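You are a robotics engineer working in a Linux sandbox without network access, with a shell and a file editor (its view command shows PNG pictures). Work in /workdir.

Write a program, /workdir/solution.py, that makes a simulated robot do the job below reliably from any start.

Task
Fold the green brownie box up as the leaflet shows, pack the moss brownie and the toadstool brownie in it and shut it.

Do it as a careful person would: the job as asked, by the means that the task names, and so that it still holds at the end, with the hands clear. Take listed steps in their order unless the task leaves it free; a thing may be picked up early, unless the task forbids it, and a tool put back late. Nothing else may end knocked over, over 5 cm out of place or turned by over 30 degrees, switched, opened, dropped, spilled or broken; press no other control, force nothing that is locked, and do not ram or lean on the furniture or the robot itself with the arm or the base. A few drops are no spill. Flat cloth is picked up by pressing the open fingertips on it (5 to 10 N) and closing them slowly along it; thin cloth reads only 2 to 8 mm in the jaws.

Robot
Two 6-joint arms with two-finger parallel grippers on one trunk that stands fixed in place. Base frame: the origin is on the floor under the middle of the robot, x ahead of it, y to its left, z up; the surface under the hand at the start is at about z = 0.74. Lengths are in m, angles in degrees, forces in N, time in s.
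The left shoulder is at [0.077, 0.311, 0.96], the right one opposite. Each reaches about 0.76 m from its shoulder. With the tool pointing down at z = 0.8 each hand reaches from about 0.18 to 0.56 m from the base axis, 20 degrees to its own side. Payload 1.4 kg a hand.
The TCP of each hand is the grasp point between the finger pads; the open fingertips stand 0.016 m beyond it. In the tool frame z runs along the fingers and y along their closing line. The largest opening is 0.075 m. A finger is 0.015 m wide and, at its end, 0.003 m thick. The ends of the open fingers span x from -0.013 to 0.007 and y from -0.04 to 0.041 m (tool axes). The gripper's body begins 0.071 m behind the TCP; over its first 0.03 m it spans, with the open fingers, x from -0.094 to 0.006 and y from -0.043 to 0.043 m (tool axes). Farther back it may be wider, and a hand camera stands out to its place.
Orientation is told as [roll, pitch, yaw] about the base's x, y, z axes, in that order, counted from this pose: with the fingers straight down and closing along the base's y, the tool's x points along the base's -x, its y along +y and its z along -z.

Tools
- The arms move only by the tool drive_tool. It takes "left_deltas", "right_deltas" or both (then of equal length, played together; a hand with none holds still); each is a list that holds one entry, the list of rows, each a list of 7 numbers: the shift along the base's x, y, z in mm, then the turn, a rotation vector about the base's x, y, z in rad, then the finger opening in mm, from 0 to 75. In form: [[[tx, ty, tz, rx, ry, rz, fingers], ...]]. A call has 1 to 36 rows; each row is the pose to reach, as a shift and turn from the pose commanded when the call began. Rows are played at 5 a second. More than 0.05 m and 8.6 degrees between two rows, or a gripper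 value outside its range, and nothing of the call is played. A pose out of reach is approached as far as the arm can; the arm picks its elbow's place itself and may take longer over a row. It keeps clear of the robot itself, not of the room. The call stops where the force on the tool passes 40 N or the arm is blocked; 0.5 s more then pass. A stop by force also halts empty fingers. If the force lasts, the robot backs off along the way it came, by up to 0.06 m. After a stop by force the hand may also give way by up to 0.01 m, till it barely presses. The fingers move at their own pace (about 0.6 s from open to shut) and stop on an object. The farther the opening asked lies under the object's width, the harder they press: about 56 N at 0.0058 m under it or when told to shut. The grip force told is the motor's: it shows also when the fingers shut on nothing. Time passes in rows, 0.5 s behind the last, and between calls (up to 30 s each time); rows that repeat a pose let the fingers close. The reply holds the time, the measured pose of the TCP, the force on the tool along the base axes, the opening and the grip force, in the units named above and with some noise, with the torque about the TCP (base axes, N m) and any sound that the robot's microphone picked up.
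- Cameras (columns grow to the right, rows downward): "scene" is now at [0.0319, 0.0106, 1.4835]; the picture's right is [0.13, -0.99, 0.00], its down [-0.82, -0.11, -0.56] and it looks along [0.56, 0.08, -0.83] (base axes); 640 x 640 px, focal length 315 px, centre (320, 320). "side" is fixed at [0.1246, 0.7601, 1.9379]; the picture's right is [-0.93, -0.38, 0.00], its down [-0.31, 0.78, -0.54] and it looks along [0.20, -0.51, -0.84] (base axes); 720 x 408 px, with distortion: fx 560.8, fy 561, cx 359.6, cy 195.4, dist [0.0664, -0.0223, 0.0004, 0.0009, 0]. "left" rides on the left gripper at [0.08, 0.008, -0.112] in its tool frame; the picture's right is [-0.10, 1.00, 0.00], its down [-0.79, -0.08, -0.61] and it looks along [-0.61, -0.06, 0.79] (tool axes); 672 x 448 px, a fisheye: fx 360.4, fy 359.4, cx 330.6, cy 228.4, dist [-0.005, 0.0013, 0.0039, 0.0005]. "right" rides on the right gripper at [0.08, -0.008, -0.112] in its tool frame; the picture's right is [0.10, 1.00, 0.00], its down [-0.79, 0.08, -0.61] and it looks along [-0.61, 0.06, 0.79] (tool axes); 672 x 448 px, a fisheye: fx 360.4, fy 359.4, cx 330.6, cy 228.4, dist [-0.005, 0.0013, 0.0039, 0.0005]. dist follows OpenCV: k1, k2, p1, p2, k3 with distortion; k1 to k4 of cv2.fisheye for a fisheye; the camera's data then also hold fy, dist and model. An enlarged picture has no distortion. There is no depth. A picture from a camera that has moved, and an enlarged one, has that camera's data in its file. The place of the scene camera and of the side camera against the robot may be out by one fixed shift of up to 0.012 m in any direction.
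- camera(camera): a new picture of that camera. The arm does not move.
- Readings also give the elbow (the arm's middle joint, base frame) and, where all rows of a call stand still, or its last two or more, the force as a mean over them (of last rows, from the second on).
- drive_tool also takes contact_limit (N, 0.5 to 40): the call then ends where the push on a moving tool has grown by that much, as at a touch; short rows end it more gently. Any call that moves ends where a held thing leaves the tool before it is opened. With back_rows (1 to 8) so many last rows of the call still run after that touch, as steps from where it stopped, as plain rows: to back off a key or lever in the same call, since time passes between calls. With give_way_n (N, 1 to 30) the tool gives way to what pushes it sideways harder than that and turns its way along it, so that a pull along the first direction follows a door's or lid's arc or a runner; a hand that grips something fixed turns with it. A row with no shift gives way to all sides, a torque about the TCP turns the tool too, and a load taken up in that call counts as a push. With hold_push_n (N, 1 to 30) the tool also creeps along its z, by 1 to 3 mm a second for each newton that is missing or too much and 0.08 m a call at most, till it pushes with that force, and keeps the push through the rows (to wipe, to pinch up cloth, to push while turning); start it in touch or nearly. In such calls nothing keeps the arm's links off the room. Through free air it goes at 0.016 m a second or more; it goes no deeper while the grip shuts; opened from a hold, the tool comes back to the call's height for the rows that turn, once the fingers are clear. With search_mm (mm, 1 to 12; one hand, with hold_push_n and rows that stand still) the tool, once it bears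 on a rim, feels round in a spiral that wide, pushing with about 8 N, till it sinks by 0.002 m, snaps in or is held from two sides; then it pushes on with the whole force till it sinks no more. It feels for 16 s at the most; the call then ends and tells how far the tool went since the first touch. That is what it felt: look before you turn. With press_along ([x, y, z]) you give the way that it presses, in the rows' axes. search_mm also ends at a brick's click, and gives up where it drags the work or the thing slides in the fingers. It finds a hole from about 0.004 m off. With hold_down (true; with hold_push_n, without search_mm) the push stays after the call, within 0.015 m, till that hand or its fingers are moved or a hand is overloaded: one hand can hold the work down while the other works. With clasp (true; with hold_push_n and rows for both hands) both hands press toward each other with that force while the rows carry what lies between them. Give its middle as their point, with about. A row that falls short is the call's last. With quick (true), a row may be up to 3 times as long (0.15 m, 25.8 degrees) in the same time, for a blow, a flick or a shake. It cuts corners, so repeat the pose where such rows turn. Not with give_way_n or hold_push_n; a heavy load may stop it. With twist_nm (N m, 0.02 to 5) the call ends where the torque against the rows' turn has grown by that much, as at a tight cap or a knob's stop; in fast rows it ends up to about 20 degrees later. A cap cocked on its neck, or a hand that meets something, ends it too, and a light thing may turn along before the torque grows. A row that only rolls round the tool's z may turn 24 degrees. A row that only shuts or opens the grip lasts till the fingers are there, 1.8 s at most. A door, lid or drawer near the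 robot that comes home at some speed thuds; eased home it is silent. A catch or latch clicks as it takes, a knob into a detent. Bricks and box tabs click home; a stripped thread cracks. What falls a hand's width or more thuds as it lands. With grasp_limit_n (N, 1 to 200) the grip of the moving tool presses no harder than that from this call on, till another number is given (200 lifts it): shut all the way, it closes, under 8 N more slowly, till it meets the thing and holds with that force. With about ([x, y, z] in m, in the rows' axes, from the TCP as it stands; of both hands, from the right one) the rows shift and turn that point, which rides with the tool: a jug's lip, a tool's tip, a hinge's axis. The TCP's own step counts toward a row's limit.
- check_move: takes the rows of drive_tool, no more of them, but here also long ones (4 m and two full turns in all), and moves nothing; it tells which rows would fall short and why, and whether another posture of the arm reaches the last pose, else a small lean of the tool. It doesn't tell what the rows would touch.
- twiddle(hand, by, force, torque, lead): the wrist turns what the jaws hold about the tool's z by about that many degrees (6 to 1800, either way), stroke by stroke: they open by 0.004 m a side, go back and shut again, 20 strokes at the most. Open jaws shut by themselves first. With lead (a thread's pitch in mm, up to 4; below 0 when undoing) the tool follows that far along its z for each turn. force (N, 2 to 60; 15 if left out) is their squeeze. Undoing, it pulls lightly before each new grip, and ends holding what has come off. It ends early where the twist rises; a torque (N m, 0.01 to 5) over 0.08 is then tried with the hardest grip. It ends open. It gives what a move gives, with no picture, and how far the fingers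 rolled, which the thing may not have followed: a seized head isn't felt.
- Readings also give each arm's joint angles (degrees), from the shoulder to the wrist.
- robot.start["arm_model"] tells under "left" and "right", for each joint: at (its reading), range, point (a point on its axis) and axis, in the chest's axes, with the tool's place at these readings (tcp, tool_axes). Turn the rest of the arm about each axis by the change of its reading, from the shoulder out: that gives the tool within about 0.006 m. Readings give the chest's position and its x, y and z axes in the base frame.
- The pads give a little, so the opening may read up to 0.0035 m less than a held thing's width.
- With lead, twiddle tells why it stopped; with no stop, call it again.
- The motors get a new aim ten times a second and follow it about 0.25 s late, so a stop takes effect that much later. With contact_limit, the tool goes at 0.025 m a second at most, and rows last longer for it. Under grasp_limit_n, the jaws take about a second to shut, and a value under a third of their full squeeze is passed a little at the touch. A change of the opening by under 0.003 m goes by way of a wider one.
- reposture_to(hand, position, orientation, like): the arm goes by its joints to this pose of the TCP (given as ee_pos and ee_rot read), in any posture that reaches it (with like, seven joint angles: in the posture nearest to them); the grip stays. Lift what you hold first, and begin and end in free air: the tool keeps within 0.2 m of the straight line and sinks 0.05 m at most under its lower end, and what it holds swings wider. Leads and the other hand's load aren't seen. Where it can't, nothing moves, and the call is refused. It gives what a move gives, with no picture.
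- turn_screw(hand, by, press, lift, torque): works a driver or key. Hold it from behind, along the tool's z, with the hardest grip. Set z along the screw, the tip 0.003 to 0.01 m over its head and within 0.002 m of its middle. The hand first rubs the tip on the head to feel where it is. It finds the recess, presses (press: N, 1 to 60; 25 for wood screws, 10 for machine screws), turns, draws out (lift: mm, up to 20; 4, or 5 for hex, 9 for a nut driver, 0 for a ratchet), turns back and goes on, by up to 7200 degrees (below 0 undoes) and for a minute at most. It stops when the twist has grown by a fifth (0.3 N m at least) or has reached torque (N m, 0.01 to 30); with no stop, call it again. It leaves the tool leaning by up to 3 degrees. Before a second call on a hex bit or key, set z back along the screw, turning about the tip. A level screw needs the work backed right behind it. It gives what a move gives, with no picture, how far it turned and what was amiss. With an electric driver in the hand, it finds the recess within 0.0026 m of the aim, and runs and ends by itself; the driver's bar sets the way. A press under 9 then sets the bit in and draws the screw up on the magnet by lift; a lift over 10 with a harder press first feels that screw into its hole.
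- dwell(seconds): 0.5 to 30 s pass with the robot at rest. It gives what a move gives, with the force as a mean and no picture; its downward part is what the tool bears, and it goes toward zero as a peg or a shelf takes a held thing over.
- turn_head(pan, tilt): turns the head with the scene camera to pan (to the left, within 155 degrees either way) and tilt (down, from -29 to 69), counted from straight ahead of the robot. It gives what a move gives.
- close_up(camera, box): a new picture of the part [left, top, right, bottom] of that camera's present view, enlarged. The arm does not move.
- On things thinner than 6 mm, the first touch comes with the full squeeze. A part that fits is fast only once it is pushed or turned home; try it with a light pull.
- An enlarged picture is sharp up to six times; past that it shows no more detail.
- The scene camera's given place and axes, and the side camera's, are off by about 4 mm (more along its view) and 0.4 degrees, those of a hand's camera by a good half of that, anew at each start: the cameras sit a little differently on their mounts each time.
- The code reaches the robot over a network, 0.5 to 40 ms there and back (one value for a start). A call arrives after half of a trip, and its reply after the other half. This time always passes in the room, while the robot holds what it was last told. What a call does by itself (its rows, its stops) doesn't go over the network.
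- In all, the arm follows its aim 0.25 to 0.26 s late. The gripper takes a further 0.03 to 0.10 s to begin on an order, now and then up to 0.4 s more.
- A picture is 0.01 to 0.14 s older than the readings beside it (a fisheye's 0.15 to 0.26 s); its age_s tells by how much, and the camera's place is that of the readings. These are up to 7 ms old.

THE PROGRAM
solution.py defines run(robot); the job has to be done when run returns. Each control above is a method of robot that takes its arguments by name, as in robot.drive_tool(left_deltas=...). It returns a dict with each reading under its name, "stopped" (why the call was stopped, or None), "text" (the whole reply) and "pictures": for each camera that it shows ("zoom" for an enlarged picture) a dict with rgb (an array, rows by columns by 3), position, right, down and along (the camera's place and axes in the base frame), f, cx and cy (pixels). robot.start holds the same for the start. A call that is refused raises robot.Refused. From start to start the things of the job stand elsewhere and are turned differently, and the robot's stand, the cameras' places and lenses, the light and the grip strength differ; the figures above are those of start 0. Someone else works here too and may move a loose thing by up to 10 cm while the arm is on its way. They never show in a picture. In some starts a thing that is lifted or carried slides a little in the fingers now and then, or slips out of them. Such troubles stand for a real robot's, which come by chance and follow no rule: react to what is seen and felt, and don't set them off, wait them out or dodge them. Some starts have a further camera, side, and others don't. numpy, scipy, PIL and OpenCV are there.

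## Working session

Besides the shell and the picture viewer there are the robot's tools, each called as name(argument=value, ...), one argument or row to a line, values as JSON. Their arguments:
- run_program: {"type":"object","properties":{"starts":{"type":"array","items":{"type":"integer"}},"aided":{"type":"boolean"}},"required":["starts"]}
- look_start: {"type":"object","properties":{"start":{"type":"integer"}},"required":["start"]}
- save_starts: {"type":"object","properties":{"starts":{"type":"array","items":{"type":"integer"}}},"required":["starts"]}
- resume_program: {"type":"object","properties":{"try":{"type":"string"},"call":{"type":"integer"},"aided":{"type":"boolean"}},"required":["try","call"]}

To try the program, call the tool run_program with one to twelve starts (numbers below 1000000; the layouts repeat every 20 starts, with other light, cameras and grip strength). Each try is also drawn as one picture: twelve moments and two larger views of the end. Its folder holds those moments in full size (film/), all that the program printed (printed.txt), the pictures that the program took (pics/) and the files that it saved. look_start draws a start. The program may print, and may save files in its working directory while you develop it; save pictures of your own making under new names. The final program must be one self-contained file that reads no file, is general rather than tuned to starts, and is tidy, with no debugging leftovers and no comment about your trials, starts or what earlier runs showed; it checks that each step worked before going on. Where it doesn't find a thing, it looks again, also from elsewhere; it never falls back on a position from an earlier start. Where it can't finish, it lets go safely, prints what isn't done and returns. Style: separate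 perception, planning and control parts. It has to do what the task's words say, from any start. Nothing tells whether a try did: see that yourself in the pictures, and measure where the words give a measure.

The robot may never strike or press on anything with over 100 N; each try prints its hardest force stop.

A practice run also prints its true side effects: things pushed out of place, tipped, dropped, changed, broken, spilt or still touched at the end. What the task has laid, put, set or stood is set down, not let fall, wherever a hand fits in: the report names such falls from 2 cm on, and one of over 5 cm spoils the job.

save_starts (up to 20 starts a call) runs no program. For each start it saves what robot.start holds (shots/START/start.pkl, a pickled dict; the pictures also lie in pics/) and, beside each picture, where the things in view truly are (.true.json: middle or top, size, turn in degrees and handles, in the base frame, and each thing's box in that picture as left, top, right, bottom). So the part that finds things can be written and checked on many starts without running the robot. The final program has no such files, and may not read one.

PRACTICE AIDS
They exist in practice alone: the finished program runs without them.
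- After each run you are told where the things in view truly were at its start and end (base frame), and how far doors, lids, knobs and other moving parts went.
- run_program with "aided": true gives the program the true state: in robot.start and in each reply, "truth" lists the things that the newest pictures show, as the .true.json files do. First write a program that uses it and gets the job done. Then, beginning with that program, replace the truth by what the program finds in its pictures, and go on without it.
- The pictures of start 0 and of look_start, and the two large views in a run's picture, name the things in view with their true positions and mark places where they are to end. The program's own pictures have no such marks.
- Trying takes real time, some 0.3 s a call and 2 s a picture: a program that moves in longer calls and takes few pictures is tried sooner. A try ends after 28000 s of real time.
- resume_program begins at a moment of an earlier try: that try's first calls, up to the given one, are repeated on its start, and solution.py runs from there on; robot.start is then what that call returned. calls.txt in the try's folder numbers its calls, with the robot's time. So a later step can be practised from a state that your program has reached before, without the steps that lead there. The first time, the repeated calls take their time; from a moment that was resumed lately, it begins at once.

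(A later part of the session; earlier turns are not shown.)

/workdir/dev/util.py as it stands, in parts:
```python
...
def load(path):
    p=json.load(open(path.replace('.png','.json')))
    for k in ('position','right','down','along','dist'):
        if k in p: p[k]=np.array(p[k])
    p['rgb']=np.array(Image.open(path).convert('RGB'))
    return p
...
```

```bash
cd /workdir/dev; cat dbg.py lab.py lid.py e16.py e18.py e21.py
```

```text
def fm(v,n=0): return '('+' '.join(f'%.{n}f'%x for x in v)+')'
def tr(r):
    t=r.get('truth',[])
    return t['things'] if isinstance(t,dict) else t
def short(r):
    o=[]
    for t in tr(r):
        if t['name']=='green brownie box': o.insert(0,f"box{fm(np.array(t['centre'])*1000)}y{(t['yaw'])%360-180:.0f}t{t['tilt']}")
        elif t['name'].startswith('green') and abs(t.get('now',0))>0.7: o.append(''.join(w[0] for w in t['name'].split()[3:])+f"={t['now']:.0f}")
    return ' '.join(o)
def true_box(r):
    for t in tr(r):
        if t['name']=='green brownie box': return pose(turn(UP,t['yaw']-180),[t['centre'][0]*1000,t['centre'][1]*1000,740])
def true_tilted(r):
    for t in tr(r):
        if t['name']=='green brownie box':
            R=turn(UP,t['yaw']-180)@turn([1,0,0],-t['tilt']); return pose(R,np.array(t['centre'])*1000-R[:,2]*1.5)
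def grip(az,tilt,spin): return turn(UP,az)@turn([0,1,0],-tilt)@turn(UP,spin)@TOOL_DOWN
def at(P,R,local=TIP): return pose(R,np.array(P,float)-R@np.array(local,float))
class Spy:
    def __init__(s,a): s.a=a; s.cam={}
    def zoom(s,P,half=60,cam='side'):
        if cam not in s.cam: s.cam[cam]=s.a.call('camera',camera=cam)['pictures'][cam]
        p=s.cam[cam]; d=np.array(P)/1000-p['position']; z=d@p['along']
        u,v=p['cx']+p['f']*(d@p['right'])/z, p['cy']+p['f']*(d@p['down'])/z; H,W=p['rgb'].shape[:2]
        u=int(np.clip(u,half,W-half)); v=int(np.clip(v,half,H-half))
        return s.a.call('close_up',camera=cam,box=[u-half,v-half,u+half,v+half])
import pickle


class Ears:
    def __init__(s,robot): s.r=robot; s.start=robot.start; s.n=0
    def __getattr__(s,name):
        def f(**k):
            r=getattr(s.r,name)(**k); s.n+=1
            if 'heard' in r: print('  !!',s.n,r['heard'])
            return r
        return f
class Lab:
    lidonly=False
    def __init__(s,robot):
        robot=Ears(robot)
        print(list(robot.start)[:40]) if 'left_ee_pos' not in robot.start else 0
        s.a=Arms(robot); s.spy=Spy(s.a); s.B=true_box(robot.start); s.ang={}; s.log=[]; s.cam='side' if 'side' in robot.start.get('pictures',{}) else 'scene'
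        if len(robot.start.get('pictures',{}))<3:
            s.B=pose(p=(370,-170,740)); s.look('resume')
    def snap(s,cam,tag=''):
        a=s.a; r=a.call('camera',camera=cam); s.take(r)
        s.log.append(dict(cam=cam,tag=tag,call=a.calls,pic={k:v for k,v in r['pictures'][cam].items() if k!='rgb'},B=s.B,Bt=s.Bt,truth=s.truth,ang=dict(s.ang),T={h:a.pose(h) for h in HANDS},gap={h:a.gap(h) for h in HANDS},aim=dict(a.aim),force={h:a.force(h) for h in HANDS}))
        pickle.dump(s.log,open('log.pkl','wb'))
    def look(s,tag='',P=(0,0,30),half=70):
        r=s.spy.zoom(apply(s.B,P),half,s.cam); s.take(r)
        print(s.a.calls,tag,s.brief(r),'L',fm(s.a.force('left')),'R',fm(s.a.force('right')))
    def brief(s,r):
        if not s.lidonly: return short(r)
        return short(r).split()[:3] and ' '.join(short(r).split()[:3])+' '+' '.join('%s=%.0f'%(k,s.ang.get(n,0)) for k,n in (('bw','back wall'),('l','lid'),('f','flap'),('nw','near wing'),('fw','far wing')))
    def take(s,r):
        B=true_box(r)
        if B is not None: s.B=B; s.Bt=true_tilted(r)
        s.truth=tr(r)
        for t in tr(r):
            if 'now' in t and t['name'].startswith('green'): s.ang[t['name'][18:].replace('left','far').replace('right','near').replace('lid w','w').replace('lid f','f')]=t['now']
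        seen={t['name'][18:].replace('left','far').replace('right','near').replace('lid w','w').replace('lid f','f'):np.array(t['centre'])*1000 for t in tr(r) if 'now' in t and t['name'].startswith('green')}
        lid=[n for n in ('lid','flap','near wing','far wing') if n in seen]
        if lid and 'back wall' not in seen:
            mid=lambda n:[*(np.min(PANELS[n][3],0)+np.max(PANELS[n][3],0))/2,1.5]
            s.ang['back wall']=min(np.arange(-10,100,.5),key=lambda b:sum(np.linalg.norm(apply(panel_poses(s.Bt,{**s.ang,'back wall':b})[n],mid(n))-seen[n]) for n in lid))
    def go(s,h,T,gap=None,z=130):
        s.a.travel(z,**{h:(T,gap)})
    def park(s,h):
        s.go(h,at([300,300 if h=='left' else -400,900],grip(0,0,0)))
    def hold(s,h,P,R,gap=0,f=18):
        a=s.a; s.go(h,s.B@shift(0,0,25)@at(P,R),gap)
        a.move(**{h:[Step(s.B@shift(0,0,16)@at(P,R))]})
        a.move(**{h:[Step(s.B@shift(0,0,-8)@at(P,R),rows=4)]},free=False)
        a.move(**{h:[Step(a.pose(h),push=[0,0,-f],rows=8)]})
    def lift(s,h,dz=110):
        a=s.a; T=a.pose(h); a.move(**{h:[Step(T,rows=4),Step(shift(0,0,dz)@T)]},free=False)
    def drag(s,h,G,P=(0,-30,0),R=None):
        a=s.a; s.hold(h,P,grip(0,0,0) if R is None else R,75,12); T2=G@inv(s.B)@a.pose(h); d=T2[:3,3]-a.pose(h)[:3,3]; d[2]=0
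        f=[0,0,-12]+6*d/np.linalg.norm(d); C=T2; es=[]
        a.move(**{h:[Step(a.pose(h),push=f),Step(C,push=f)]},pace=15)
        for k in range(5):
            P=a.pose(h); e=(T2-P)[:3,3]*[1,1,0]; w=np.degrees(rotvec(T2[:3,:3]@P[:3,:3].T)[2]); es.append(fm([*e[:2],w]))
            if np.linalg.norm(e)<5 and abs(w)<1.5: break
            C=shift(*e)@about(C[:3,3],UP,w)@C; a.move(**{h:[Step(C,push=f,rows=2)]},pace=15)
        s.lift(h,40); s.look('dragged'+''.join(es))
    def flip(s,h,name,L,spin,v,pinch=20,push=20,roll=33):
        a=s.a; F=s.B@crease_frame(name)@shift(0,v,-1.5); ax=-F[:3,1]
        R=turn([0,1,0],5)@turn(UP,spin)@TOOL_DOWN; k=np.sign(R[0,1]); g=min(75,L+16); tout=[0,k*g/2,16]
        s.go(h,F@at([L+5,0,25],R,tout),g,100)
        s.snap(h,'flip '+name)
        for z in (14,8): a.move(**{h:[Step(F@at([L+5,0,z],R,tout))]})
        a.move(**{h:[Step(F@at([L+5,0,3],R,tout)),Step(F@at([L+5,0,2],R,tout),push=[0,0,-push],at=tout,rows=6)]})
        ms=[]
        for i in range(30):
            M=(np.array(a.reading[h+'_moment'])-np.cross(a.pose(h)[:3,2]*.016,a.force(h)))@ax; ms.append(M)
            if M<max(ms)-0.4*a.force(h)[2]*g/1000: break
            A=a.aim[h]; a.play({h:[(about(apply(A,TIP),ax,0.6)@A,g)]})
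        a.play({h:[(a.aim[h],L-12)]},dict(grasp_limit_n=pinch)); print(name,'level',fm(ms[-4:],2),len(ms),'gap %.1f'%a.gap(h),a.reading[h+'_grip_force'])
        T=a.pose(h); tin=[0,-k*a.gap(h)/2,16]; piv=apply(T,tin)
        try: a.move(**{h:[Step(about(piv,ax,d)@T,push=[0,0,-min(push,17)],at=tin) for d in np.linspace(0,roll,9)[1:]]},spin=8)
        except Blocked as e: print('roll',str(e)[:60])
        g=a.gap(h)
        a.play({h:[(a.aim[h],75)]*3}); s.lift(h,50); s.snap(h,'flipped '+name); s.look('flipped %.1f'%g,apply(inv(s.B),F[:3,3]))
        if s.ang.get(name,9)<6.5: s.flip(h,name,L,spin,v,pinch,push,roll)
def O(rx,ry,spin): return turn([0,1,0],ry)@turn([1,0,0],rx)@turn(UP,spin)@TOOL_DOWN
def pad(P,R,d,g): return at(P,R,[0,np.sign(R[:,1]@d)*g/2,16])
OTHER={'left':'right','right':'left'}
def side(s,name,h,RR,v,HP,HR,goal=156,wait=15):
    a=s.a; top=goal-4; sx=PANELS[name][1][0]
    def arc(d,r=48,f=0):
        R=RR(d); g=float(np.interp(d,[30,90],[75,28])); c,n=np.cos(np.radians(d)),np.sin(np.radians(d))
        return Step(s.B@pad([sx*(71.5+r*c),v,r*n+2.5],R,[sx,0,0],g),g,push=f*s.B[:3,:3]@[-sx*n,0,c])
    s.go(h,shift(0,0,25)@arc(0,76).T,75,100)
    s.hold(OTHER[h],HP,HR); s.look('held'); s.snap(h,'held '+name)
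    a.move(**{h:[Step(shift(0,0,10)@arc(0,74).T)]}); a.move(**{h:[arc(1,73)]})
    a.move(pace=8,free=False,**{h:[arc(4,45)]+[arc(d,f=4) for d in np.linspace(10,top,15)]+[arc(top,f=5)]*2}); s.look('top')
    for k in range(2):
        s.snap(h,'top '+name); e=goal-s.ang[name]
        if abs(e)>2: top+=0.8*e; a.move(free=False,**{h:[arc(top,f=5)]*2})
    a.call('dwell',seconds=wait); s.look('waited %.0f'%top)
    a.move(pace=15,free=False,**{h:[arc(d,r=52) for d in np.linspace(top,85,6)]+[Step(shift(0,0,50)@arc(85).T,50)]}); s.snap(h,'up '+name); s.look('back')
    s.lift(OTHER[h])
def ear_pose(B,name,a,lean=83,r=42,depth=24):
    sx=-1 if 'near' in name else 1; sd=name.split()[0]+' side'
    P=panel_poses(B,{sd:lean,name:a})[name]; sy=PANELS[name][1][1]
    Z=np.array([-sx,0,0.]); X=np.array([0,sx*sy,0.])
    return P@at([sx*(132.5-depth),sy*(68.3+r),1.5],np.c_[X,np.cross(Z,X),Z])
def ear(s,name,top=150,wait=20,h='right',r=42,depth=20):
    a=s.a; sd=name.split()[0]+' side'; lean=s.ang.get(sd,90); d0=0 if name=='far front ear' else -12
    E=lambda d,dp=depth,ln=lean:ear_pose(s.B,name,d,ln,r,dp)
    out=shift(*(s.B[:3,0]*PANELS[sd][1][0]*r*np.sin(np.radians(d0-s.ang.get(name,0)))))
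    s.go(h,out@E(d0,-15),44,110); s.snap(h,'above '+name)
    a.move(**{h:[Step(out@E(d0))]}); a.play({h:[(a.aim[h],0)]*2},dict(grasp_limit_n=30)); g=a.gap(h)
    a.move(free=False,spin=8,**{h:[Step(E(d,ln=np.interp(d,[0,30],[lean,86]))) for d in np.linspace(d0,top,22)]}); s.snap(h,'top '+name)
    a.call('dwell',seconds=wait); s.look(name+' gap %.1f'%g)
    a.move(free=False,spin=8,**{h:[Step(E(d,ln=np.interp(d,[90,120],[89,86]))) for d in np.linspace(top,90,9)[1:]]})
    a.play({h:[(a.aim[h],24)]*2}); a.move(**{h:[Step(E(90,-30,89))]}); s.snap(h,'off '+name); s.look('off %d'%wait)
def front(s,ry=-25):
    a=s.a; G=lambda B,dp=28,ln=90: side_grip(B,ln,depth=dp)
    s.go('right',G(s.B,-15),36,110); s.go('left',roller(s.B@shift(0,35,22),10,2,45,0,-30,ry=ry).T,0,60); s.snap('right','above side'); s.snap('left','before wall')
    a.move(right=[Step(G(s.B))]); a.play({'right':[(a.aim['right'],0)]*2},dict(grasp_limit_n=200))
    T=a.pose('right'); tilt=about(apply(s.B,[0,-71.5,0]),s.B[:3,0],10); B=s.B.copy()
    a.move(right=[Step(tilt@T,rows=4)],left=[Step(roller(B@shift(0,32,0),14,2,45,0,-30,ry=ry).T,rows=4)],free=False)
    a.move(left=[roller(B,14,2,45,0,-30,ry=ry)],pace=12)
    a.move(right=[Step(T,rows=3),Step(T,push=[0,0,-10],rows=4)],free=False); s.look('down'); B=s.B.copy()
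    a.move(left=[roller(B,t,0.2*t,45,0,-30+t/3,f=2,ry=ry) for t in np.linspace(15,90,12)],pace=14,free=False); s.snap('left','wall up'); s.look('up'); B=s.B.copy()
    seq=[(90,50,45,45),(91,70,41,60),(91,90,35,62),(91,105,30,57),(91,120,24,51),(91,135,18,44),(91,150,12,34)]
    a.move(left=[roller(B,*q,10,f=4,ry=ry) for q in seq],pace=7,spin=4,free=False); s.snap('left','rolled'); s.look('rolled')
    def W(z,g,f=0,B=B): return Step(B@at([10,68.3,z],turn([0,1,0],ry)@TOOL_DOWN),g,push=[0,0,-f],rows=4)
    def rep(t): s.look(t+' gap %.1f %s %s'%(a.gap('left'),fm(apply(inv(B)@a.pose('left'),TIP)),[l for l in a.reading['text'].split('\n') if 'click' in l or 'sound' in l]))
    a.move(left=[W(30,22)],free=False); rep('upright')
    a.move(right=[Step(a.pose('right'),rows=3)],free=False); a.play({'right':[(a.aim['right'],24)]*2}); a.move(right=[Step(G(B,-40))]); rep('let go')
    a.play({'left':[(a.aim['left'],0)]*2},dict(grasp_limit_n=12)); rep('shut'); s.snap('left','shut')
    a.move(left=[Step(a.pose('left'),push=[0,0,-14],rows=5)],free=False); rep('pressed')
    a.move(left=[Step(a.pose('left'),rows=3)],free=False); a.play({'left':[(a.aim['left'],40)]*2}); rep('eased'); s.snap('left','eased')
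def side_grip(B,lean,y=-25,tilt=30,depth=28,name='near side'):
    sx=PANELS[name][1][0]; c,n=np.cos(np.radians(tilt)),np.sin(np.radians(tilt))
    Z=np.array([-sx*c,n,0]); X=np.array([-sx*n,-c,0])
    return panel_poses(B,{name:lean})[name]@at([sx*(134.6-depth),y,1.5],np.c_[X,np.cross(Z,X),Z])
def U(d): return np.array([np.cos(np.radians(d)),np.sin(np.radians(d))])
def roller(B,t1,t23,rho,gap,x=0,d=42,ry=-15,f=0,off=0):
    al=t1+t23; H3=np.array([71.5,1.5])+63.2*U(t1)+6.6*U(t1+t23/2)
    L=H3+61*U(al)-(61-d)*U(max(al,103-rho))+(4+off)*U(al-90)
    R=turn([0,1,0],ry)@turn([1,0,0],-rho)@TOOL_DOWN
    return Step(B@pad([x,*L],R,[0,-1,0],gap),gap,push=f*B[:3,:3]@[0,*U(al+90)])
def straddle(B,z=3,y=-25,tilt=30,x=-55,g=40):
    R=turn([1,0,0],tilt)@turn([0,1,0],-3)@turn(UP,90)@TOOL_DOWN
    return B@pad([x,y,z],R,[1,0,0],g)
def wing_pose(B,name,ang,beta=0,r=44,y=-236):
    sx=PANELS[name][1][0]; c,n=np.cos(np.radians(beta)),np.sin(np.radians(beta))
    Z=np.array([-sx*n,c,0]); X=-np.array([sx*c,n,0])
    return panel_poses(B,ang)[name]@at([sx*(67+r),y,1.5],np.c_[X,np.cross(Z,X),Z])
def flap_pose(B,ang,beta=20,r=28,x=0):
    Z=np.array([np.sin(np.radians(beta)),np.cos(np.radians(beta)),0]); X=-np.array([Z[1],-Z[0],0])
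    return panel_poses(B,ang)['flap']@at([x,-266.5-r,1.5],np.c_[X,np.cross(Z,X),Z],(0,0,16))
def tilted(B,t): return B@about([0,73,0],[1,0,0],-t)
def wall_grip(B,ry=-18,z=22,x=-10): return B@at([x,68.3,z],turn([0,1,0],ry)@TOOL_DOWN)
def spot(yaw,t=0,x=400,y=-110): return tilted(pose(turn(UP,yaw),(x,y,740)),t)
def jpath(h,Ts):
    o=[]
    for A,B in zip(Ts,Ts[1:]):
        p,q=inverse_kinematics(h,A),inverse_kinematics(h,B); d,w=apart(A,B); n=int(max(d/35,w/7,abs(p-q).max()/8))+1
        o+=[arm_chain(h,p+(q-p)*u)[0] for u in np.arange(1,n+1)/n]
    return o
def through(s,h,Ts,gap=None): s.a.move(pace=46,spin=8.2,**{h:[Step(T,gap) for T in jpath(h,[s.a.pose(h)]+Ts)]})
def back(d): return shift(0,0,-d)
def slide(s,h,G,f=3):
    a=s.a; T2=G@inv(s.B)@a.pose(h); C=T2; es=[]
    a.move(**{h:[Step(C,push=[0,0,-f])]},pace=15,spin=4)
    for k in range(4):
        P=a.pose(h); e=(T2-P)[:3,3]*[1,1,0]; w=np.degrees(rotvec(T2[:3,:3]@P[:3,:3].T)[2]); es.append(fm([*e[:2],w]))
        if np.linalg.norm(e)<5 and abs(w)<1.5: break
        C=shift(*e)@about(C[:3,3],UP,w)@C; a.move(**{h:[Step(C,push=[0,0,-f],rows=2)]},pace=15)
    s.look('slid'+''.join(es))
def jaws(B,y,z,elev,way,gap,x=0,ry=0):
    """upper fingertip at (y,z); tool points toward way*y and down by elev; camera toward -x"""
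    R=turn([1,0,0],way*(90-elev))@turn([0,1,0],ry)@TOOL_DOWN
    return B@at([x,y,z],R,[0,way*gap/2,16])
def lid_point(bw,l,s=40,off=4.5): return np.array([-71.5,1.5])+63.2*U(180-bw)+s*U(180-bw-l)+off*U(270-bw-l)
RAISE=[(42,0,20,30,22),(42,0,20,30,4.5),(60,8,25,36,4.5),(80,18,30,46,4.5),(90,30,35,52,4),(90,45,41,52,3),(90,59,45,52,2)]
def lid_pusher(B,bw,l,elev,gap,off): return jaws(B,*lid_point(bw,l,40,off),elev,1,gap,25,-10)
def flap_pusher(B,y,z): return jaws(B,y,z,22,-1,50,-15,-10)
def brownie_grip(C,tilt,off=10):
    """C: frame at the brownie's bottom centre, +y toward the camera side"""
    return C@at([0,off,8],turn([1,0,0],-tilt)@turn(UP,-90)@TOOL_DOWN)
LP=((0,-130,100),110)
def take(s,W,tag):
    a=s.a; s.snap('right','before '+tag); s.look('before '+tag,*LP)
    a.move(right=[Step(W()@back(40))]); s.snap('right','before '+tag)
    a.move(right=[Step(W())],pace=15); a.play({'right':[(a.aim['right'],0)]*2},dict(grasp_limit_n=200)); s.snap('right','grasped '+tag); s.look('grasped %.1f'%a.gap('right'),*LP)
def between(seq,step=6): return np.vstack([np.linspace(p,r,int(np.abs(np.subtract(r,p)).max()/step)+2)[1:] for p,r in zip(seq,seq[1:])])
def lidwork(s,Y=-35):
    a=s.a; s.lidonly=True
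    s.go('left',wall_grip(s.B,z=78),36,110); s.snap('left','over wall'); a.move(left=[Step(wall_grip(s.B))]); 
    a.play({'left':[(a.aim['left'],0)]*3},dict(grasp_limit_n=25)); s.look('wall %.1f'%a.gap('left'))
    L=inv(s.B)@a.pose('left'); H=lambda y,t,f=4:Step(spot(y,t)@L,push=[0,0,-f])
    through(s,'right',[wing_pose(spot(Y,45),'far wing',{'back wall':-4,'lid':-2},-3)@back(75)],50)
    a.move(left=[H(-5,0),H(-5,20),H(-12,35),H(-25,45),H(Y,45)],spin=5,free=False); s.snap('scene')
    take(s,lambda:wing_pose(s.Bt,'far wing',s.ang,-3),'far wing')
    def both(seq,name='far wing',beta=-3):
        q=between(seq)
        a.move(left=[H(Y,t) for t,*_ in q],right=[Step(wing_pose(spot(Y,t),name,{'back wall':b,'lid':l,name:d},beta)) for t,b,l,d in q],spin=9,pace=45,free=False)
    both([(45,-4,0,0),(0,60,4,10),(0,101,-11,10)]); a.call('dwell',seconds=6); s.look('raised',*LP); s.snap('right','raised')
    both([(0,101,-11,10),(0,68,4,80),(0,68,4,157)]); s.snap('right','twisted'); a.call('dwell',seconds=12); s.look('157',*LP)
    both([(0,68,4,157),(15,48,2,92)]); a.play({'right':[(a.aim['right'],30)]*2}); F=a.pose('right'); a.move(right=[Step(F@back(50))]); s.snap('right','off'); s.look('off',*LP)
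    N=wing_pose(s.Bt,'near wing',s.ang,8); through(s,'right',[F@back(85),N@back(85),N@back(70)],50)
    take(s,lambda:wing_pose(s.Bt,'near wing',s.ang,8),'near wing'); b,l=s.ang['back wall'],s.ang['lid']
    both([(15,b,l,0),(15,b,l,157)],'near wing',8); s.snap('right','twisted'); a.call('dwell',seconds=12); s.look('157',*LP)
    both([(15,b,l,157),(15,b,l,92)],'near wing',8); a.play({'right':[(a.aim['right'],30)]*2}); F=a.pose('right'); a.move(right=[Step(F@back(50))]); s.snap('right','off'); s.look('off',*LP)
    a.move(right=[Step(F@back(85))]); a.move(left=[H(Y,0),H(-3,0)],spin=5,free=False); s.look('turned',*LP); s.snap('scene')
    through(s,'right',[flap_pose(s.B,s.ang)@back(70)],60)
    take(s,lambda:flap_pose(s.B,s.ang),'flap'); B=s.B.copy(); b,l=s.ang['back wall'],s.ang['lid']
    def fold(seq): a.move(right=[Step(flap_pose(B,{'back wall':b,'lid':l,'flap':f})) for b,l,f in between(seq)],spin=8,free=False)
    fold([(b,l,0),(40,0,100)]); s.snap('right','folded'); a.call('dwell',seconds=6); s.look('folded',*LP)
    fold([(40,0,100),(b,l,56)]); a.play({'right':[(a.aim['right'],30)]*2}); a.move(right=[Step(a.pose('right')@back(50))]); s.snap('right','off'); s.look('off',*LP)
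    a.move(left=[Step(a.pose('left'),rows=3)],free=False); a.play({'left':[(a.aim['left'],30)]*2}); a.move(left=[Step(wall_grip(s.B,z=85))])
def pack(s):
    a=s.a; things={t['name']:t for t in tr(a.call('camera',camera='scene'))}
    for name,x,lean in (('moss brownie',-27,-3),('toadstool brownie',30,6)):
        t=things[name]; c=np.array(t['centre'])*1000-[0,0,10]; C=pose(turn(UP,t['yaw']),c)
        if C[:3,1]@(SHOULDER['left']-c)<0: C=C@pose(turn(UP,180))
        tilt=next(t for t in range(18,50,2) if all(joint_margin(inverse_kinematics('left',shift(0,0,z)@brownie_grip(C,t)))>8 for z in (0,80)))
        G=brownie_grip(C,tilt); s.go('left',shift(0,0,35)@G,72,110); s.snap('left','over '+name)
        a.move(left=[Step(shift(0,0,12)@G)]); a.move(left=[Step(G)]); a.play({'left':[(a.aim['left'],0)]*3},dict(grasp_limit_n=12)); print(name,tilt,'gap %.1f'%a.gap('left'))
        P=lambda z:brownie_grip(s.B@shift(x,-6,z)@pose(turn([0,1,0],-lean)),tilt)
        s.go('left',P(80),None,95); s.snap('left','carry'); a.move(left=[Step(P(30))]); s.snap('left','lower'); a.move(left=[Step(P(12))]); a.move(left=[Step(P(4),rows=2)],free=False)
        g=a.gap('left'); a.play({'left':[(a.aim['left'],g+8)]*2}); a.move(left=[Step(P(85))]); s.snap('left','placed'); s.look('placed')
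        print([fm(apply(inv(s.B),np.array(t['centre'])*1000)) for t in s.truth if t['name'].endswith('brownie')])
def close(s):
    a=s.a; B=s.B.copy(); b=s.ang['back wall']+s.ang['lid']/3; fence=lambda y,z=35:jaws(B,y,z,25,-1,0,-15,-10)
    s.go('left',fence(90),0,110); s.snap('left','fence'); a.move(left=[Step(fence(74))])
    P=lid_pusher(B,b,0,20,30,22); through(s,'right',[jaws(B,-260,220,70,1,30,25,-10),jaws(B,-250,100,35,1,30,25,-10),P],30); s.snap('right','behind'); s.look('behind',*LP)
    for q in RAISE[2:]:
        a.move(right=[Step(lid_pusher(B,*q),q[3],push=2*B[:3,:3]@[0,*-U(270-q[0]-q[1])],rows=5)],free=False); s.look('push %d %d'%q[:2],(0,0,60),75)
    s.snap('right','pushed'); B=s.B.copy()
    a.move(left=[Step(fence(115)),Step(flap_pusher(B,115,150),50)]); s.snap('left','front'); s.look('front',(0,0,60),75)
    a.move(left=[Step(flap_pusher(B,66,150))]); s.snap('left','front')
    for y,z,f in ((66,118,1),(60,108,4),(54,100,7),(54,88,7),(54,74,7)):
        a.move(left=[Step(flap_pusher(B,y,z),push=f*B[:3,:3]@[0,-1,-.2],rows=3)],free=False); s.look('flap %d %d %s'%(y,z,fm(apply(inv(s.B)@a.pose('left'),[0,-25,16]))),(0,0,60),75); s.snap('left','flap')
    a.move(left=[Step(flap_pusher(B,95,76),rows=4)],free=False); s.look('let go',(0,0,60),75)
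    top=lambda z:jaws(s.B,40,z,60,-1,0,0,-15)
    a.move(left=[Step(flap_pusher(B,95,150),0),Step(top(125))]); s.snap('left','over lid')
    a.move(left=[Step(top(85),rows=5)],free=False); s.look('press',(0,0,60),75)
    a.move(left=[Step(top(66),rows=5),Step(top(66),push=[0,0,-14],rows=5)],free=False); s.look('press',(0,0,60),75)
    a.move(right=[Step(a.pose('right')@back(60))],free=False); a.call('dwell',seconds=15); s.look('held',(0,0,60),75)
    a.move(left=[Step(top(66),rows=3),Step(top(120),rows=5)],free=False); s.look('free',(0,0,60),75)
    s.park('left'); s.park('right'); a.call('dwell',seconds=10); s.look('end',(0,0,60),60)
def run(robot):
    s=Lab(robot); a=s.a
    for x,name,spin,v in ((415,'near side',-90,25),(372,'far side',90,-25)):
        G=pose(p=(x,-215,740))
        for k in range(2):
            d,r=apart(s.B,G)
            if d>12 or r>3: s.drag('right',G)
        s.flip('right',name,63,spin,v)
    side(s,'far side','right',lambda d:O(20,10,90),-25,[-25,25,3],grip(-60,36,-90))
    s.park('left'); s.go('right',s.B@at([25,-60,100],O(25,5,90)),0)
    side(s,'near side','left',lambda d:O(-35,np.interp(d,[20,110],[-12,-30]),-90),28,[22,-28,3],O(25,4,90))
    s.park('right'); s.hold('left',[10,183,3],grip(-85,40,90)); s.look('held')
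    for n,w in (('near front ear',4),('far front ear',8),('far back ear',12),('near back ear',20)): ear(s,n,wait=w)
    s.lift('left',40); front(s)
def run(robot):
    s=Lab(robot); a=s.a; B=s.B.copy()
    def rep(t,r): s.look(t+' gap %.1f grip %.0f %s %s'%(a.gap('left'),a.reading['left_grip_force'],fm(apply(inv(B)@a.pose('left'),TIP)),[l for l in r['text'].split('\n') if 'click' in l or 'sound' in l or 'heard' in l]))
    def W(z,g,y=60): return Step(B@at([10,y,z],turn([0,1,0],-25)@TOOL_DOWN),g,rows=4)
    s.park('right')
    r=a.move(left=[W(30,46,62),W(12,46,60)],free=False); rep('low',r); s.snap('left','low')
    r=a.move(left=[W(12,36,62)],free=False); rep('low',r)
    r=a.play({'left':[(a.aim['left'],0)]*3},dict(grasp_limit_n=200)); rep('shut',r)
    r=a.move(left=[Step(a.pose('left'),rows=2),Step(W(12,0,67).T,0,rows=4)],free=False); rep('down',r)
    r=a.move(left=[Step(a.pose('left'),push=[0,0,-12],rows=4)],free=False); rep('press',r)
    for f in (20,8):
        r=a.play({'left':[(a.aim['left'],0)]*4},dict(grasp_limit_n=f)); rep('ease %d'%f,r)
    s.snap('left','eased')
    r=a.move(left=[Step(a.pose('left'),rows=3)],free=False)
    r=a.play({'left':[(a.aim['left'],g) for g in (12,16,24,40)]}); rep('open',r); s.snap('left','eased')
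    a.move(left=[Step(W(50,0,64).T),Step(W(80,0,64).T),Step(W(80,0,64).T,0,rows=3)],free=False); B=s.B.copy()
    P=lambda z:B@at([0,66,z],turn([0,1,0],-15)@turn([1,0,0],-10)@TOOL_DOWN)
    a.move(left=[Step(P(78))]); a.move(left=[Step(P(74))]); s.snap('left','over top')
    r=a.move(left=[Step(P(60),rows=4)],free=False); rep('touch',r); T=a.pose('left')
    for f in (10,18,26):
        r=a.move(left=[Step(T,push=[0,0,-f],rows=5)],free=False); rep('top %d'%f,r); s.snap('left','top')
    a.move(left=[Step(T,rows=4),Step(P(90))],free=False); s.snap('left','done'); s.look('lifted'); s.park('left'); s.snap('scene')
def run(robot):
    s=Lab(robot); a=s.a
    P=lambda dp:side_grip(s.B,90,-25,20,dp,'near side')
    s.go('right',P(-15),30,110); a.move(right=[Step(P(25))]); a.play({'right':[(a.aim['right'],0)]*2},dict(grasp_limit_n=200))
    slide(s,'right',spot(-5)); a.play({'right':[(a.aim['right'],24)]*2}); a.move(right=[Step(P(-45))])
    s.park('right'); s.look('slid')
    lidwork(s); pack(s); close(s)
```

```bash
cd /workdir/dev; cat off.py util.py mont.py mk.sh; ls ../runs; ls ../shots/0 ../shots/0/pics; ls ../runs/038_start13 ../runs/038_start13/pics | head -100
```

```text
# offline clearance checks and drawings
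import numpy as np, cv2, os
D=os.path.dirname(os.path.abspath(__file__))
for f in ('core.py','box.py','ctl.py','dbg.py'): exec(open(f'{D}/{f}').read())
from scipy.spatial import cKDTree, ConvexHull
def fill(V,step=5):
    V=np.array(V,float); H=ConvexHull(V); P=[]
    for s in H.simplices:
        a,b,c=V[s]; n=int(max(np.linalg.norm(b-a),np.linalg.norm(c-a),np.linalg.norm(c-b))/step)+1
        i,j=np.meshgrid(np.arange(n+1),np.arange(n+1)); m=i+j<=n
        P.append(a+np.outer(i[m]/n,b-a)+np.outer(j[m]/n,c-a))
    P=np.vstack(P); return P[np.unique(np.round(P/step*1.5),axis=0,return_index=True)[1]]
def cube(x0,x1,y0,y1,z0,z1): return [(x,y,z) for x in(x0,x1) for y in(y0,y1) for z in(z0,z1)]
def cyl(a,b,r):
    a,b=np.array(a,float),np.array(b,float); d=(b-a)/np.linalg.norm(b-a); u=np.cross(d,[.3,.5,.8]); u/=np.linalg.norm(u); v=np.cross(d,u)
    return [e+r*(np.cos(t)*u+np.sin(t)*v) for e in(a,b) for t in np.arange(10)*np.pi/5]
SEC=[(16,-6,3),(-6,-24,8),(-28,-50,14),(-55,-94,20),(-71,-94,20)]
FIN=[[(x,y,z) for z,w,t in SEC[i:i+2] for x in(6,w) for y in(0,t)] for i in range(4)]
BODY=[cube(-94,6,-43,43,-101,-71),cyl((-44,0,-101),(-44,0,-140),30),cyl((-44,0,-140),(-44,0,-195),36),cube(78,112,-22,22,-140,-105),cube(-14,85,-4,4,-130,-120)]
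FINP=np.vstack([fill(f,3) for f in FIN]); BODYP=np.vstack([fill(b,7) for b in BODY])
def hand_parts(T,gap):
    o=[apply(T,np.array(f)*[1,s,1]+[0,s*gap/2,0]) for f in FIN for s in(1,-1)]
    return o+[apply(T,b) for b in BODY]
def hand_cloud(T,gap): return apply(T,np.vstack([FINP*[1,s,1]+[0,s*gap/2,0] for s in(1,-1)]+[BODYP]))
def arm_caps(h,T):
    _,p,_=arm_chain(h,inverse_kinematics(h,T)); return [(p[1],p[2],45),(p[2],p[3],38),(p[3],p[4],40)]
def capdist(P,caps):
    o=1e9
    for a,b,r in caps:
        t=np.clip((P-a)@(b-a)/((b-a)@(b-a)),0,1); o=min(o,np.linalg.norm(P-a-np.outer(t,b-a),axis=1).min()-r)
    return o
def hands_gap(TL,gL,TR,gR):
    L,R=hand_cloud(TL,gL)[::3],hand_cloud(TR,gR)[::3]; cl,cr=arm_caps('left',TL),arm_caps('right',TR)
    d=cKDTree(L).query(R)[0].min()
    return min(d,capdist(L,cr),capdist(R,cl),*[capdist(np.linspace(a,b,12),cr)-r for a,b,r in cl])
def margin(h,T):
    q=inverse_kinematics(h,T); e=apart(arm_chain(h,q)[0],T)[0]
    return joint_margin(q) if e<1 else -e
def panel_gap(P,T,name):
    Q=apply(inv(T),P); poly=np.array(PANELS[name][3],float); a=poly; b=np.roll(poly,-1,0)
    t=np.clip(np.einsum('nkd,kd->nk',Q[:,None,:2]-a,b-a)/((b-a)**2).sum(1),0,1)
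    d=np.linalg.norm(Q[:,None,:2]-a-t[...,None]*(b-a),axis=2).min(1)
    ins=(((a[:,1]>Q[:,1:2])!=(b[:,1]>Q[:,1:2]))&(Q[:,:1]<(b[:,0]-a[:,0])*(Q[:,1:2]-a[:,1])/(b[:,1]-a[:,1]+1e-9)+a[:,0])).sum(1)%2
    return (np.hypot(d*(1-ins),Q[:,2]-1.5)-1.5).min()
def box_gaps(T,gap,B,ang,skip=25,lim=12):
    P=hand_cloud(T,gap); P=P[apply(inv(T),P)[:,2]<16-skip]; ps=panel_poses(B,ang)
    o={n:panel_gap(P[::2],ps[n],n) for n in PANELS}; o['table']=P[:,2].min()-TABLE
    return {k:round(v) for k,v in o.items() if v<lim}
def draw(B,ang,hands,views=((200,35),(180,89),(270,10)),size=420,span=520,centre=None):
    polys=[]; ps=panel_poses(B,ang); c=B[:3,3]+[0,0,50] if centre is None else np.array(centre)
    for n in PANELS: polys.append((apply(ps[n],[(x,y,1.5) for x,y in PANELS[n][3]]),(60,170,90),n))
    for h,(T,g) in hands.items():
        for V in hand_parts(T,g)+[np.array(cyl(a,b,r)) for a,b,r in arm_caps(h,T)[1:]]:
            for s in ConvexHull(V).simplices: polys.append((V[s],(200,120,120) if h=='left' else (120,120,210),None))
    out=[]
    for az,el in views:
        w=np.array([np.cos(np.radians(az))*np.cos(np.radians(el)),np.sin(np.radians(az))*np.cos(np.radians(el)),np.sin(np.radians(el))])
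        r=np.cross(UP,w); r/=np.linalg.norm(r); u=np.cross(w,r)
        I=np.full((size,size,3),245,np.uint8); Z=np.full((size,size),-1e9); yy,xx=np.mgrid[:size,:size]
        for V,col,n in polys:
            q=np.c_[(V-c)@r*size/span+size/2,size/2-(V-c)@u*size/span,(V-c)@w]
            N=np.cross(q[1]-q[0],q[2]-q[0]); N/=np.linalg.norm(N)+1e-9
            if abs(N[2])<1e-3: continue
            m=np.zeros((size,size),np.uint8); cv2.fillPoly(m,[np.int32(q[:,:2].round())],1)
            if n: cv2.polylines(m,[np.int32(q[:,:2].round())],True,2)
            k=m>0; z=np.clip(q[0,2]-(N[0]*(xx[k]-q[0,0])+N[1]*(yy[k]-q[0,1]))/N[2],q[:,2].min(),q[:,2].max()); f=z>Z[k]
            iy,ix=yy[k][f],xx[k][f]; Z[iy,ix]=z[f]; I[iy,ix]=np.outer(np.where(m[iy,ix]==2,.4,.55+.45*abs(N[2])),col)
        out.append(I)
    return np.hstack(out)
def save(rows): cv2.imwrite('/workdir/tmp/m.png',np.vstack(rows)[...,::-1])
def body_gap(h,T,g=20):
    P=hand_cloud(T,g)[::5]; d=np.maximum(P[:,0]-168,P[:,2]-893).min()
    _,p,_=arm_chain(h,inverse_kinematics(h,T))
    return min(d,capdist(P,[(p[0]-[0,0,70],p[0],50),(p[1],p[2],45)]))
TRAY={n:90 for n in CREASES if not any(w in n for w in('back wall','lid','flap','wing'))}
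def arm_box(h,T,B,ang):
    ps=panel_poses(B,ang); P=np.vstack([apply(ps[n],[(x,y,0) for x,y in PANELS[n][3]]) for n in PANELS]); return capdist(P,arm_caps(h,T))
def report(tag,h,Ts,B,ang,gap=36,other=None,skip=0,ignore=()):
    g={}
    for T in Ts:
        for k,v in box_gaps(T,gap,B,ang,skip=skip,lim=25).items():
            if k not in ignore: g[k]=min(g.get(k,99),v)
    print(tag,'n%d m%.0f b%.0f arm%.0f'%(len(Ts),min(margin(h,T) for T in Ts),min(body_gap(h,T) for T in Ts),min(arm_box(h,T,B,ang) for T in Ts)),g,'' if other is None else 'h%.0f'%min(hands_gap(*((other,9,T,gap) if h=='right' else (T,gap,other,9))) for T in Ts[::2]))
for f in ('lab.py','lid.py'): exec(open(f'{D}/{f}').read())
import json, numpy as np, cv2, pickle, glob
from PIL import Image, ImageDraw
def load(path):
    p=json.load(open(path.replace('.png','.json')))
    for k in ('position','right','down','along','dist'):
        if k in p: p[k]=np.array(p[k])
    p['rgb']=np.array(Image.open(path).convert('RGB'))
    return p
def project(p,P):
    d=np.asarray(P,float)-p['position']
    x=d@p['right'];y=d@p['down'];z=d@p['along']
    m=p.get('model')
    if m=='fisheye':
        r=np.hypot(x,y)+1e-12; th=np.arctan2(r,z); k=p['dist']
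        t=th*(1+k[0]*th**2+k[1]*th**4+k[2]*th**6+k[3]*th**8)
        a,b=x/r*t,y/r*t
    else:
        a,b=x/z,y/z
        if m=='radial':
            k=p['dist'];r2=a*a+b*b;s=1+k[0]*r2+k[1]*r2*r2+k[4]*r2**3
            a,b=a*s+2*k[2]*a*b+k[3]*(r2+2*a*a), b*s+k[2]*(r2+2*b*b)+2*k[3]*a*b
    return np.stack([p['cx']+p['f']*a,p['cy']+p.get('fy',p['f'])*b],-1)
import sys,glob,numpy as np
from PIL import Image, ImageDraw
# mont.py run pattern cols size [first last]
run,pat,cols,size=sys.argv[1],sys.argv[2],int(sys.argv[3]),int(sys.argv[4])
d=sorted(glob.glob(f'runs/{run}*'))[-1] if run!='last' else sorted(glob.glob('runs/*'))[-1]
fs=sorted(sum([glob.glob(f'{d}/pics/*{p}*.png') for p in pat.split(',')],[]))
if len(sys.argv)>5: fs=[f for f in fs if int(sys.argv[5])<=int(f.split('/')[-1].split('_')[0])<=int(sys.argv[6])]
ims=[]
for f in fs:
    I=Image.open(f).convert('RGB'); a=np.array(I).astype(float); a=255*np.clip(a/np.percentile(a,99),0,1)**0.8
    I=Image.fromarray(a.astype(np.uint8)); I=I.resize((size,size*I.height//I.width),Image.LANCZOS)
    ImageDraw.Draw(I).text((3,3),f.split('/')[-1][:-4],fill='red'); ims.append(I)
h=max(i.height for i in ims)
M=Image.new('RGB',(cols*size,h*((len(ims)+cols-1)//cols)))
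for k,I in enumerate(ims): M.paste(I,(k%cols*size,k//cols*h))
M.save('tmp/m.png'); print(d,len(ims))
#!/bin/sh
cd /workdir/dev; cat "$@" > ../solution.py
002_start5
003_start5
004_start2
005_start2
006_start2
007_start13
008_start13
009_start13
010_start13
011_start13
012_start13
013_start13
014_start10
015_start13
016_start2
017_start2
018_start2
019_start2
020_start2
021_start2
022_start2
023_start2
024_start2
025_start2
026_start2
027_start0
027_start4
027_start6
027_start9
028_start2
029_start2
030_start2
031_start2
032_start2
033_start2
034_start13
034_start19
035_start13
035_start19
036_start19
037_start19
038_start13
038_start19
039_start13
040_start13
041_start13
042_start13
043_start13
044_start13
045_start13
046_start13
../shots/0:
pics
start.pkl

../shots/0/pics:
000_left.json
000_left.png
000_left.true.json
000_right.json
000_right.png
000_right.true.json
000_scene.json
000_scene.png
000_scene.true.json
000_side.json
000_side.png
000_side.true.json
../runs/038_start13:
calls.txt
film
film.png
log.pkl
pics
printed.txt
solution.py

../runs/038_start13/pics:
000_left.json
000_left.png
000_right.json
000_right.png
000_scene.json
000_scene.png
000_side.json
000_side.png
009_side.json
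009_side.png
010_zoom.json
010_zoom.png
019_zoom.json
019_zoom.png
022_right.json
022_right.png
039_right.json
039_right.png
040_zoom.json
040_zoom.png
050_zoom.json
050_zoom.png
053_right.json
053_right.png
071_right.json
071_right.png
072_zoom.json
072_zoom.png
074_right.json
074_right.png
093_right.json
093_right.png
094_zoom.json
094_zoom.png
096_right.json
096_right.png
115_right.json
115_right.png
116_zoom.json
116_zoom.png
118_right.json
118_right.png
135_right.json
135_right.png
136_zoom.json
136_zoom.png
143_zoom.json
143_zoom.png
144_right.json
144_right.png
149_zoom.json
149_zoom.png
150_right.json
150_right.png
152_right.json
152_right.png
156_zoom.json
156_zoom.png
158_right.json
158_right.png
159_zoom.json
159_zoom.png
170_zoom.json
170_zoom.png
171_left.json
171_left.png
175_zoom.json
175_zoom.png
176_left.json
176_left.png
178_left.json
178_left.png
183_zoom.json
183_zoom.png
185_left.json
185_left.png
186_zoom.json
186_zoom.png
194_zoom.json
194_zoom.png
196_right.json
196_right.png
201_right.json
201_right.png
203_zoom.json
203_zoom.png
207_right.json
207_right.png
208_zoom.json
208_zoom.png
```

```bash
cd /workdir; python3 dev/mont.py 038_start13 right,left 5 336 1 300; python3 -c "
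import pickle
for r in ['038_start13','046_start13','027_start0']:
    L=pickle.load(open(f'runs/{r}/log.pkl','rb')); print(r,len(L)); print([(l['call'],l['cam'],l['tag']) for l in L]); print(L[0].keys(), L[0]['pic'])
"
```

```text
runs/038_start13 36
038_start13 36
[(18, 'right', 'flip near side'), (32, 'right', 'flipped near side'), (43, 'right', 'flip far side'), (58, 'right', 'flipped far side'), (61, 'right', 'flip far side'), (76, 'right', 'flipped far side'), (79, 'right', 'flip far side'), (95, 'right', 'flipped far side'), (98, 'right', 'flip far side'), (112, 'right', 'flipped far side'), (120, 'right', 'held far side'), (125, 'right', 'top far side'), (127, 'right', 'top far side'), (132, 'right', 'up far side'), (143, 'left', 'held near side'), (148, 'left', 'top near side'), (150, 'left', 'top near side'), (155, 'left', 'up near side'), (165, 'right', 'above near front ear'), (169, 'right', 'top near front ear'), (175, 'right', 'off near front ear'), (178, 'right', 'above far front ear'), (182, 'right', 'top far front ear'), (188, 'right', 'off far front ear'), (191, 'right', 'above far back ear'), (195, 'right', 'top far back ear'), (201, 'right', 'off far back ear'), (204, 'right', 'above near back ear'), (208, 'right', 'top near back ear'), (214, 'right', 'off near back ear'), (219, 'right', 'above side'), (220, 'left', 'before wall'), (228, 'left', 'wall up'), (231, 'left', 'rolled'), (241, 'left', 'shut'), (247, 'left', 'eased')]
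dict_keys(['cam', 'tag', 'call', 'pic', 'B', 'ang', 'T', 'gap', 'aim', 'force']) {'position': array([ 0.3098, -0.3059,  0.8977]), 'right': array([-0.9948, -0.0676, -0.0765]), 'down': array([-0.1002,  0.7923,  0.602 ]), 'along': array([ 0.0199,  0.6064, -0.7949]), 'f': 360.4, 'cx': 330.6, 'cy': 228.4, 'fy': 359.4, 'dist': array([-0.005 ,  0.0013,  0.0039,  0.0005]), 'model': 'fisheye', 'age_s': 0.189}
046_start13 38
[(13, 'left', 'over wall'), (19, 'scene', ''), (20, 'right', 'before far wing'), (23, 'right', 'before far wing'), (26, 'right', 'grasped far wing'), (31, 'right', 'raised'), (33, 'right', 'twisted'), (39, 'right', 'off'), (42, 'right', 'before near wing'), (45, 'right', 'before near wing'), (48, 'right', 'grasped near wing'), (51, 'right', 'twisted'), (57, 'right', 'off'), (62, 'scene', ''), (64, 'right', 'before flap'), (67, 'right', 'before flap'), (70, 'right', 'grasped flap'), (73, 'right', 'folded'), (79, 'right', 'off'), (86, 'left', 'over moss brownie'), (91, 'left', 'carry'), (93, 'left', 'lower'), (98, 'left', 'placed'), (101, 'left', 'over toadstool brownie'), (106, 'left', 'carry'), (108, 'left', 'lower'), (113, 'left', 'placed'), (116, 'left', 'fence'), (119, 'right', 'behind'), (131, 'right', 'pushed'), (133, 'left', 'front'), (136, 'left', 'front'), (139, 'left', 'flap'), (142, 'left', 'flap'), (145, 'left', 'flap'), (148, 'left', 'flap'), (151, 'left', 'flap'), (155, 'left', 'over lid')]
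dict_keys(['cam', 'tag', 'call', 'pic', 'B', 'Bt', 'truth', 'ang', 'T', 'gap', 'aim', 'force']) {'position': array([ 0.2886, -0.0221,  0.916 ]), 'right': array([0.2129, 0.9766, 0.0288]), 'down': array([ 0.536 , -0.1414,  0.8323]), 'along': array([ 0.8169, -0.1617, -0.5536]), 'f': 360.4, 'cx': 330.6, 'cy': 228.4, 'fy': 359.4, 'dist': array([-0.005 ,  0.0013,  0.0039,  0.0005]), 'model': 'fisheye', 'age_s': 0.237}
027_start0 10Traceback (most recent call last):
  File "<string>", line 4, in <module>
    L=pickle.load(open(f'runs/{r}/log.pkl','rb')); print(r,len(L)); print([(l['call'],l['cam'],l['tag']) for l in L]); print(L[0].keys(), L[0]['pic'])
                                                                            ~^^^^^^^^
KeyError: 'call'
```

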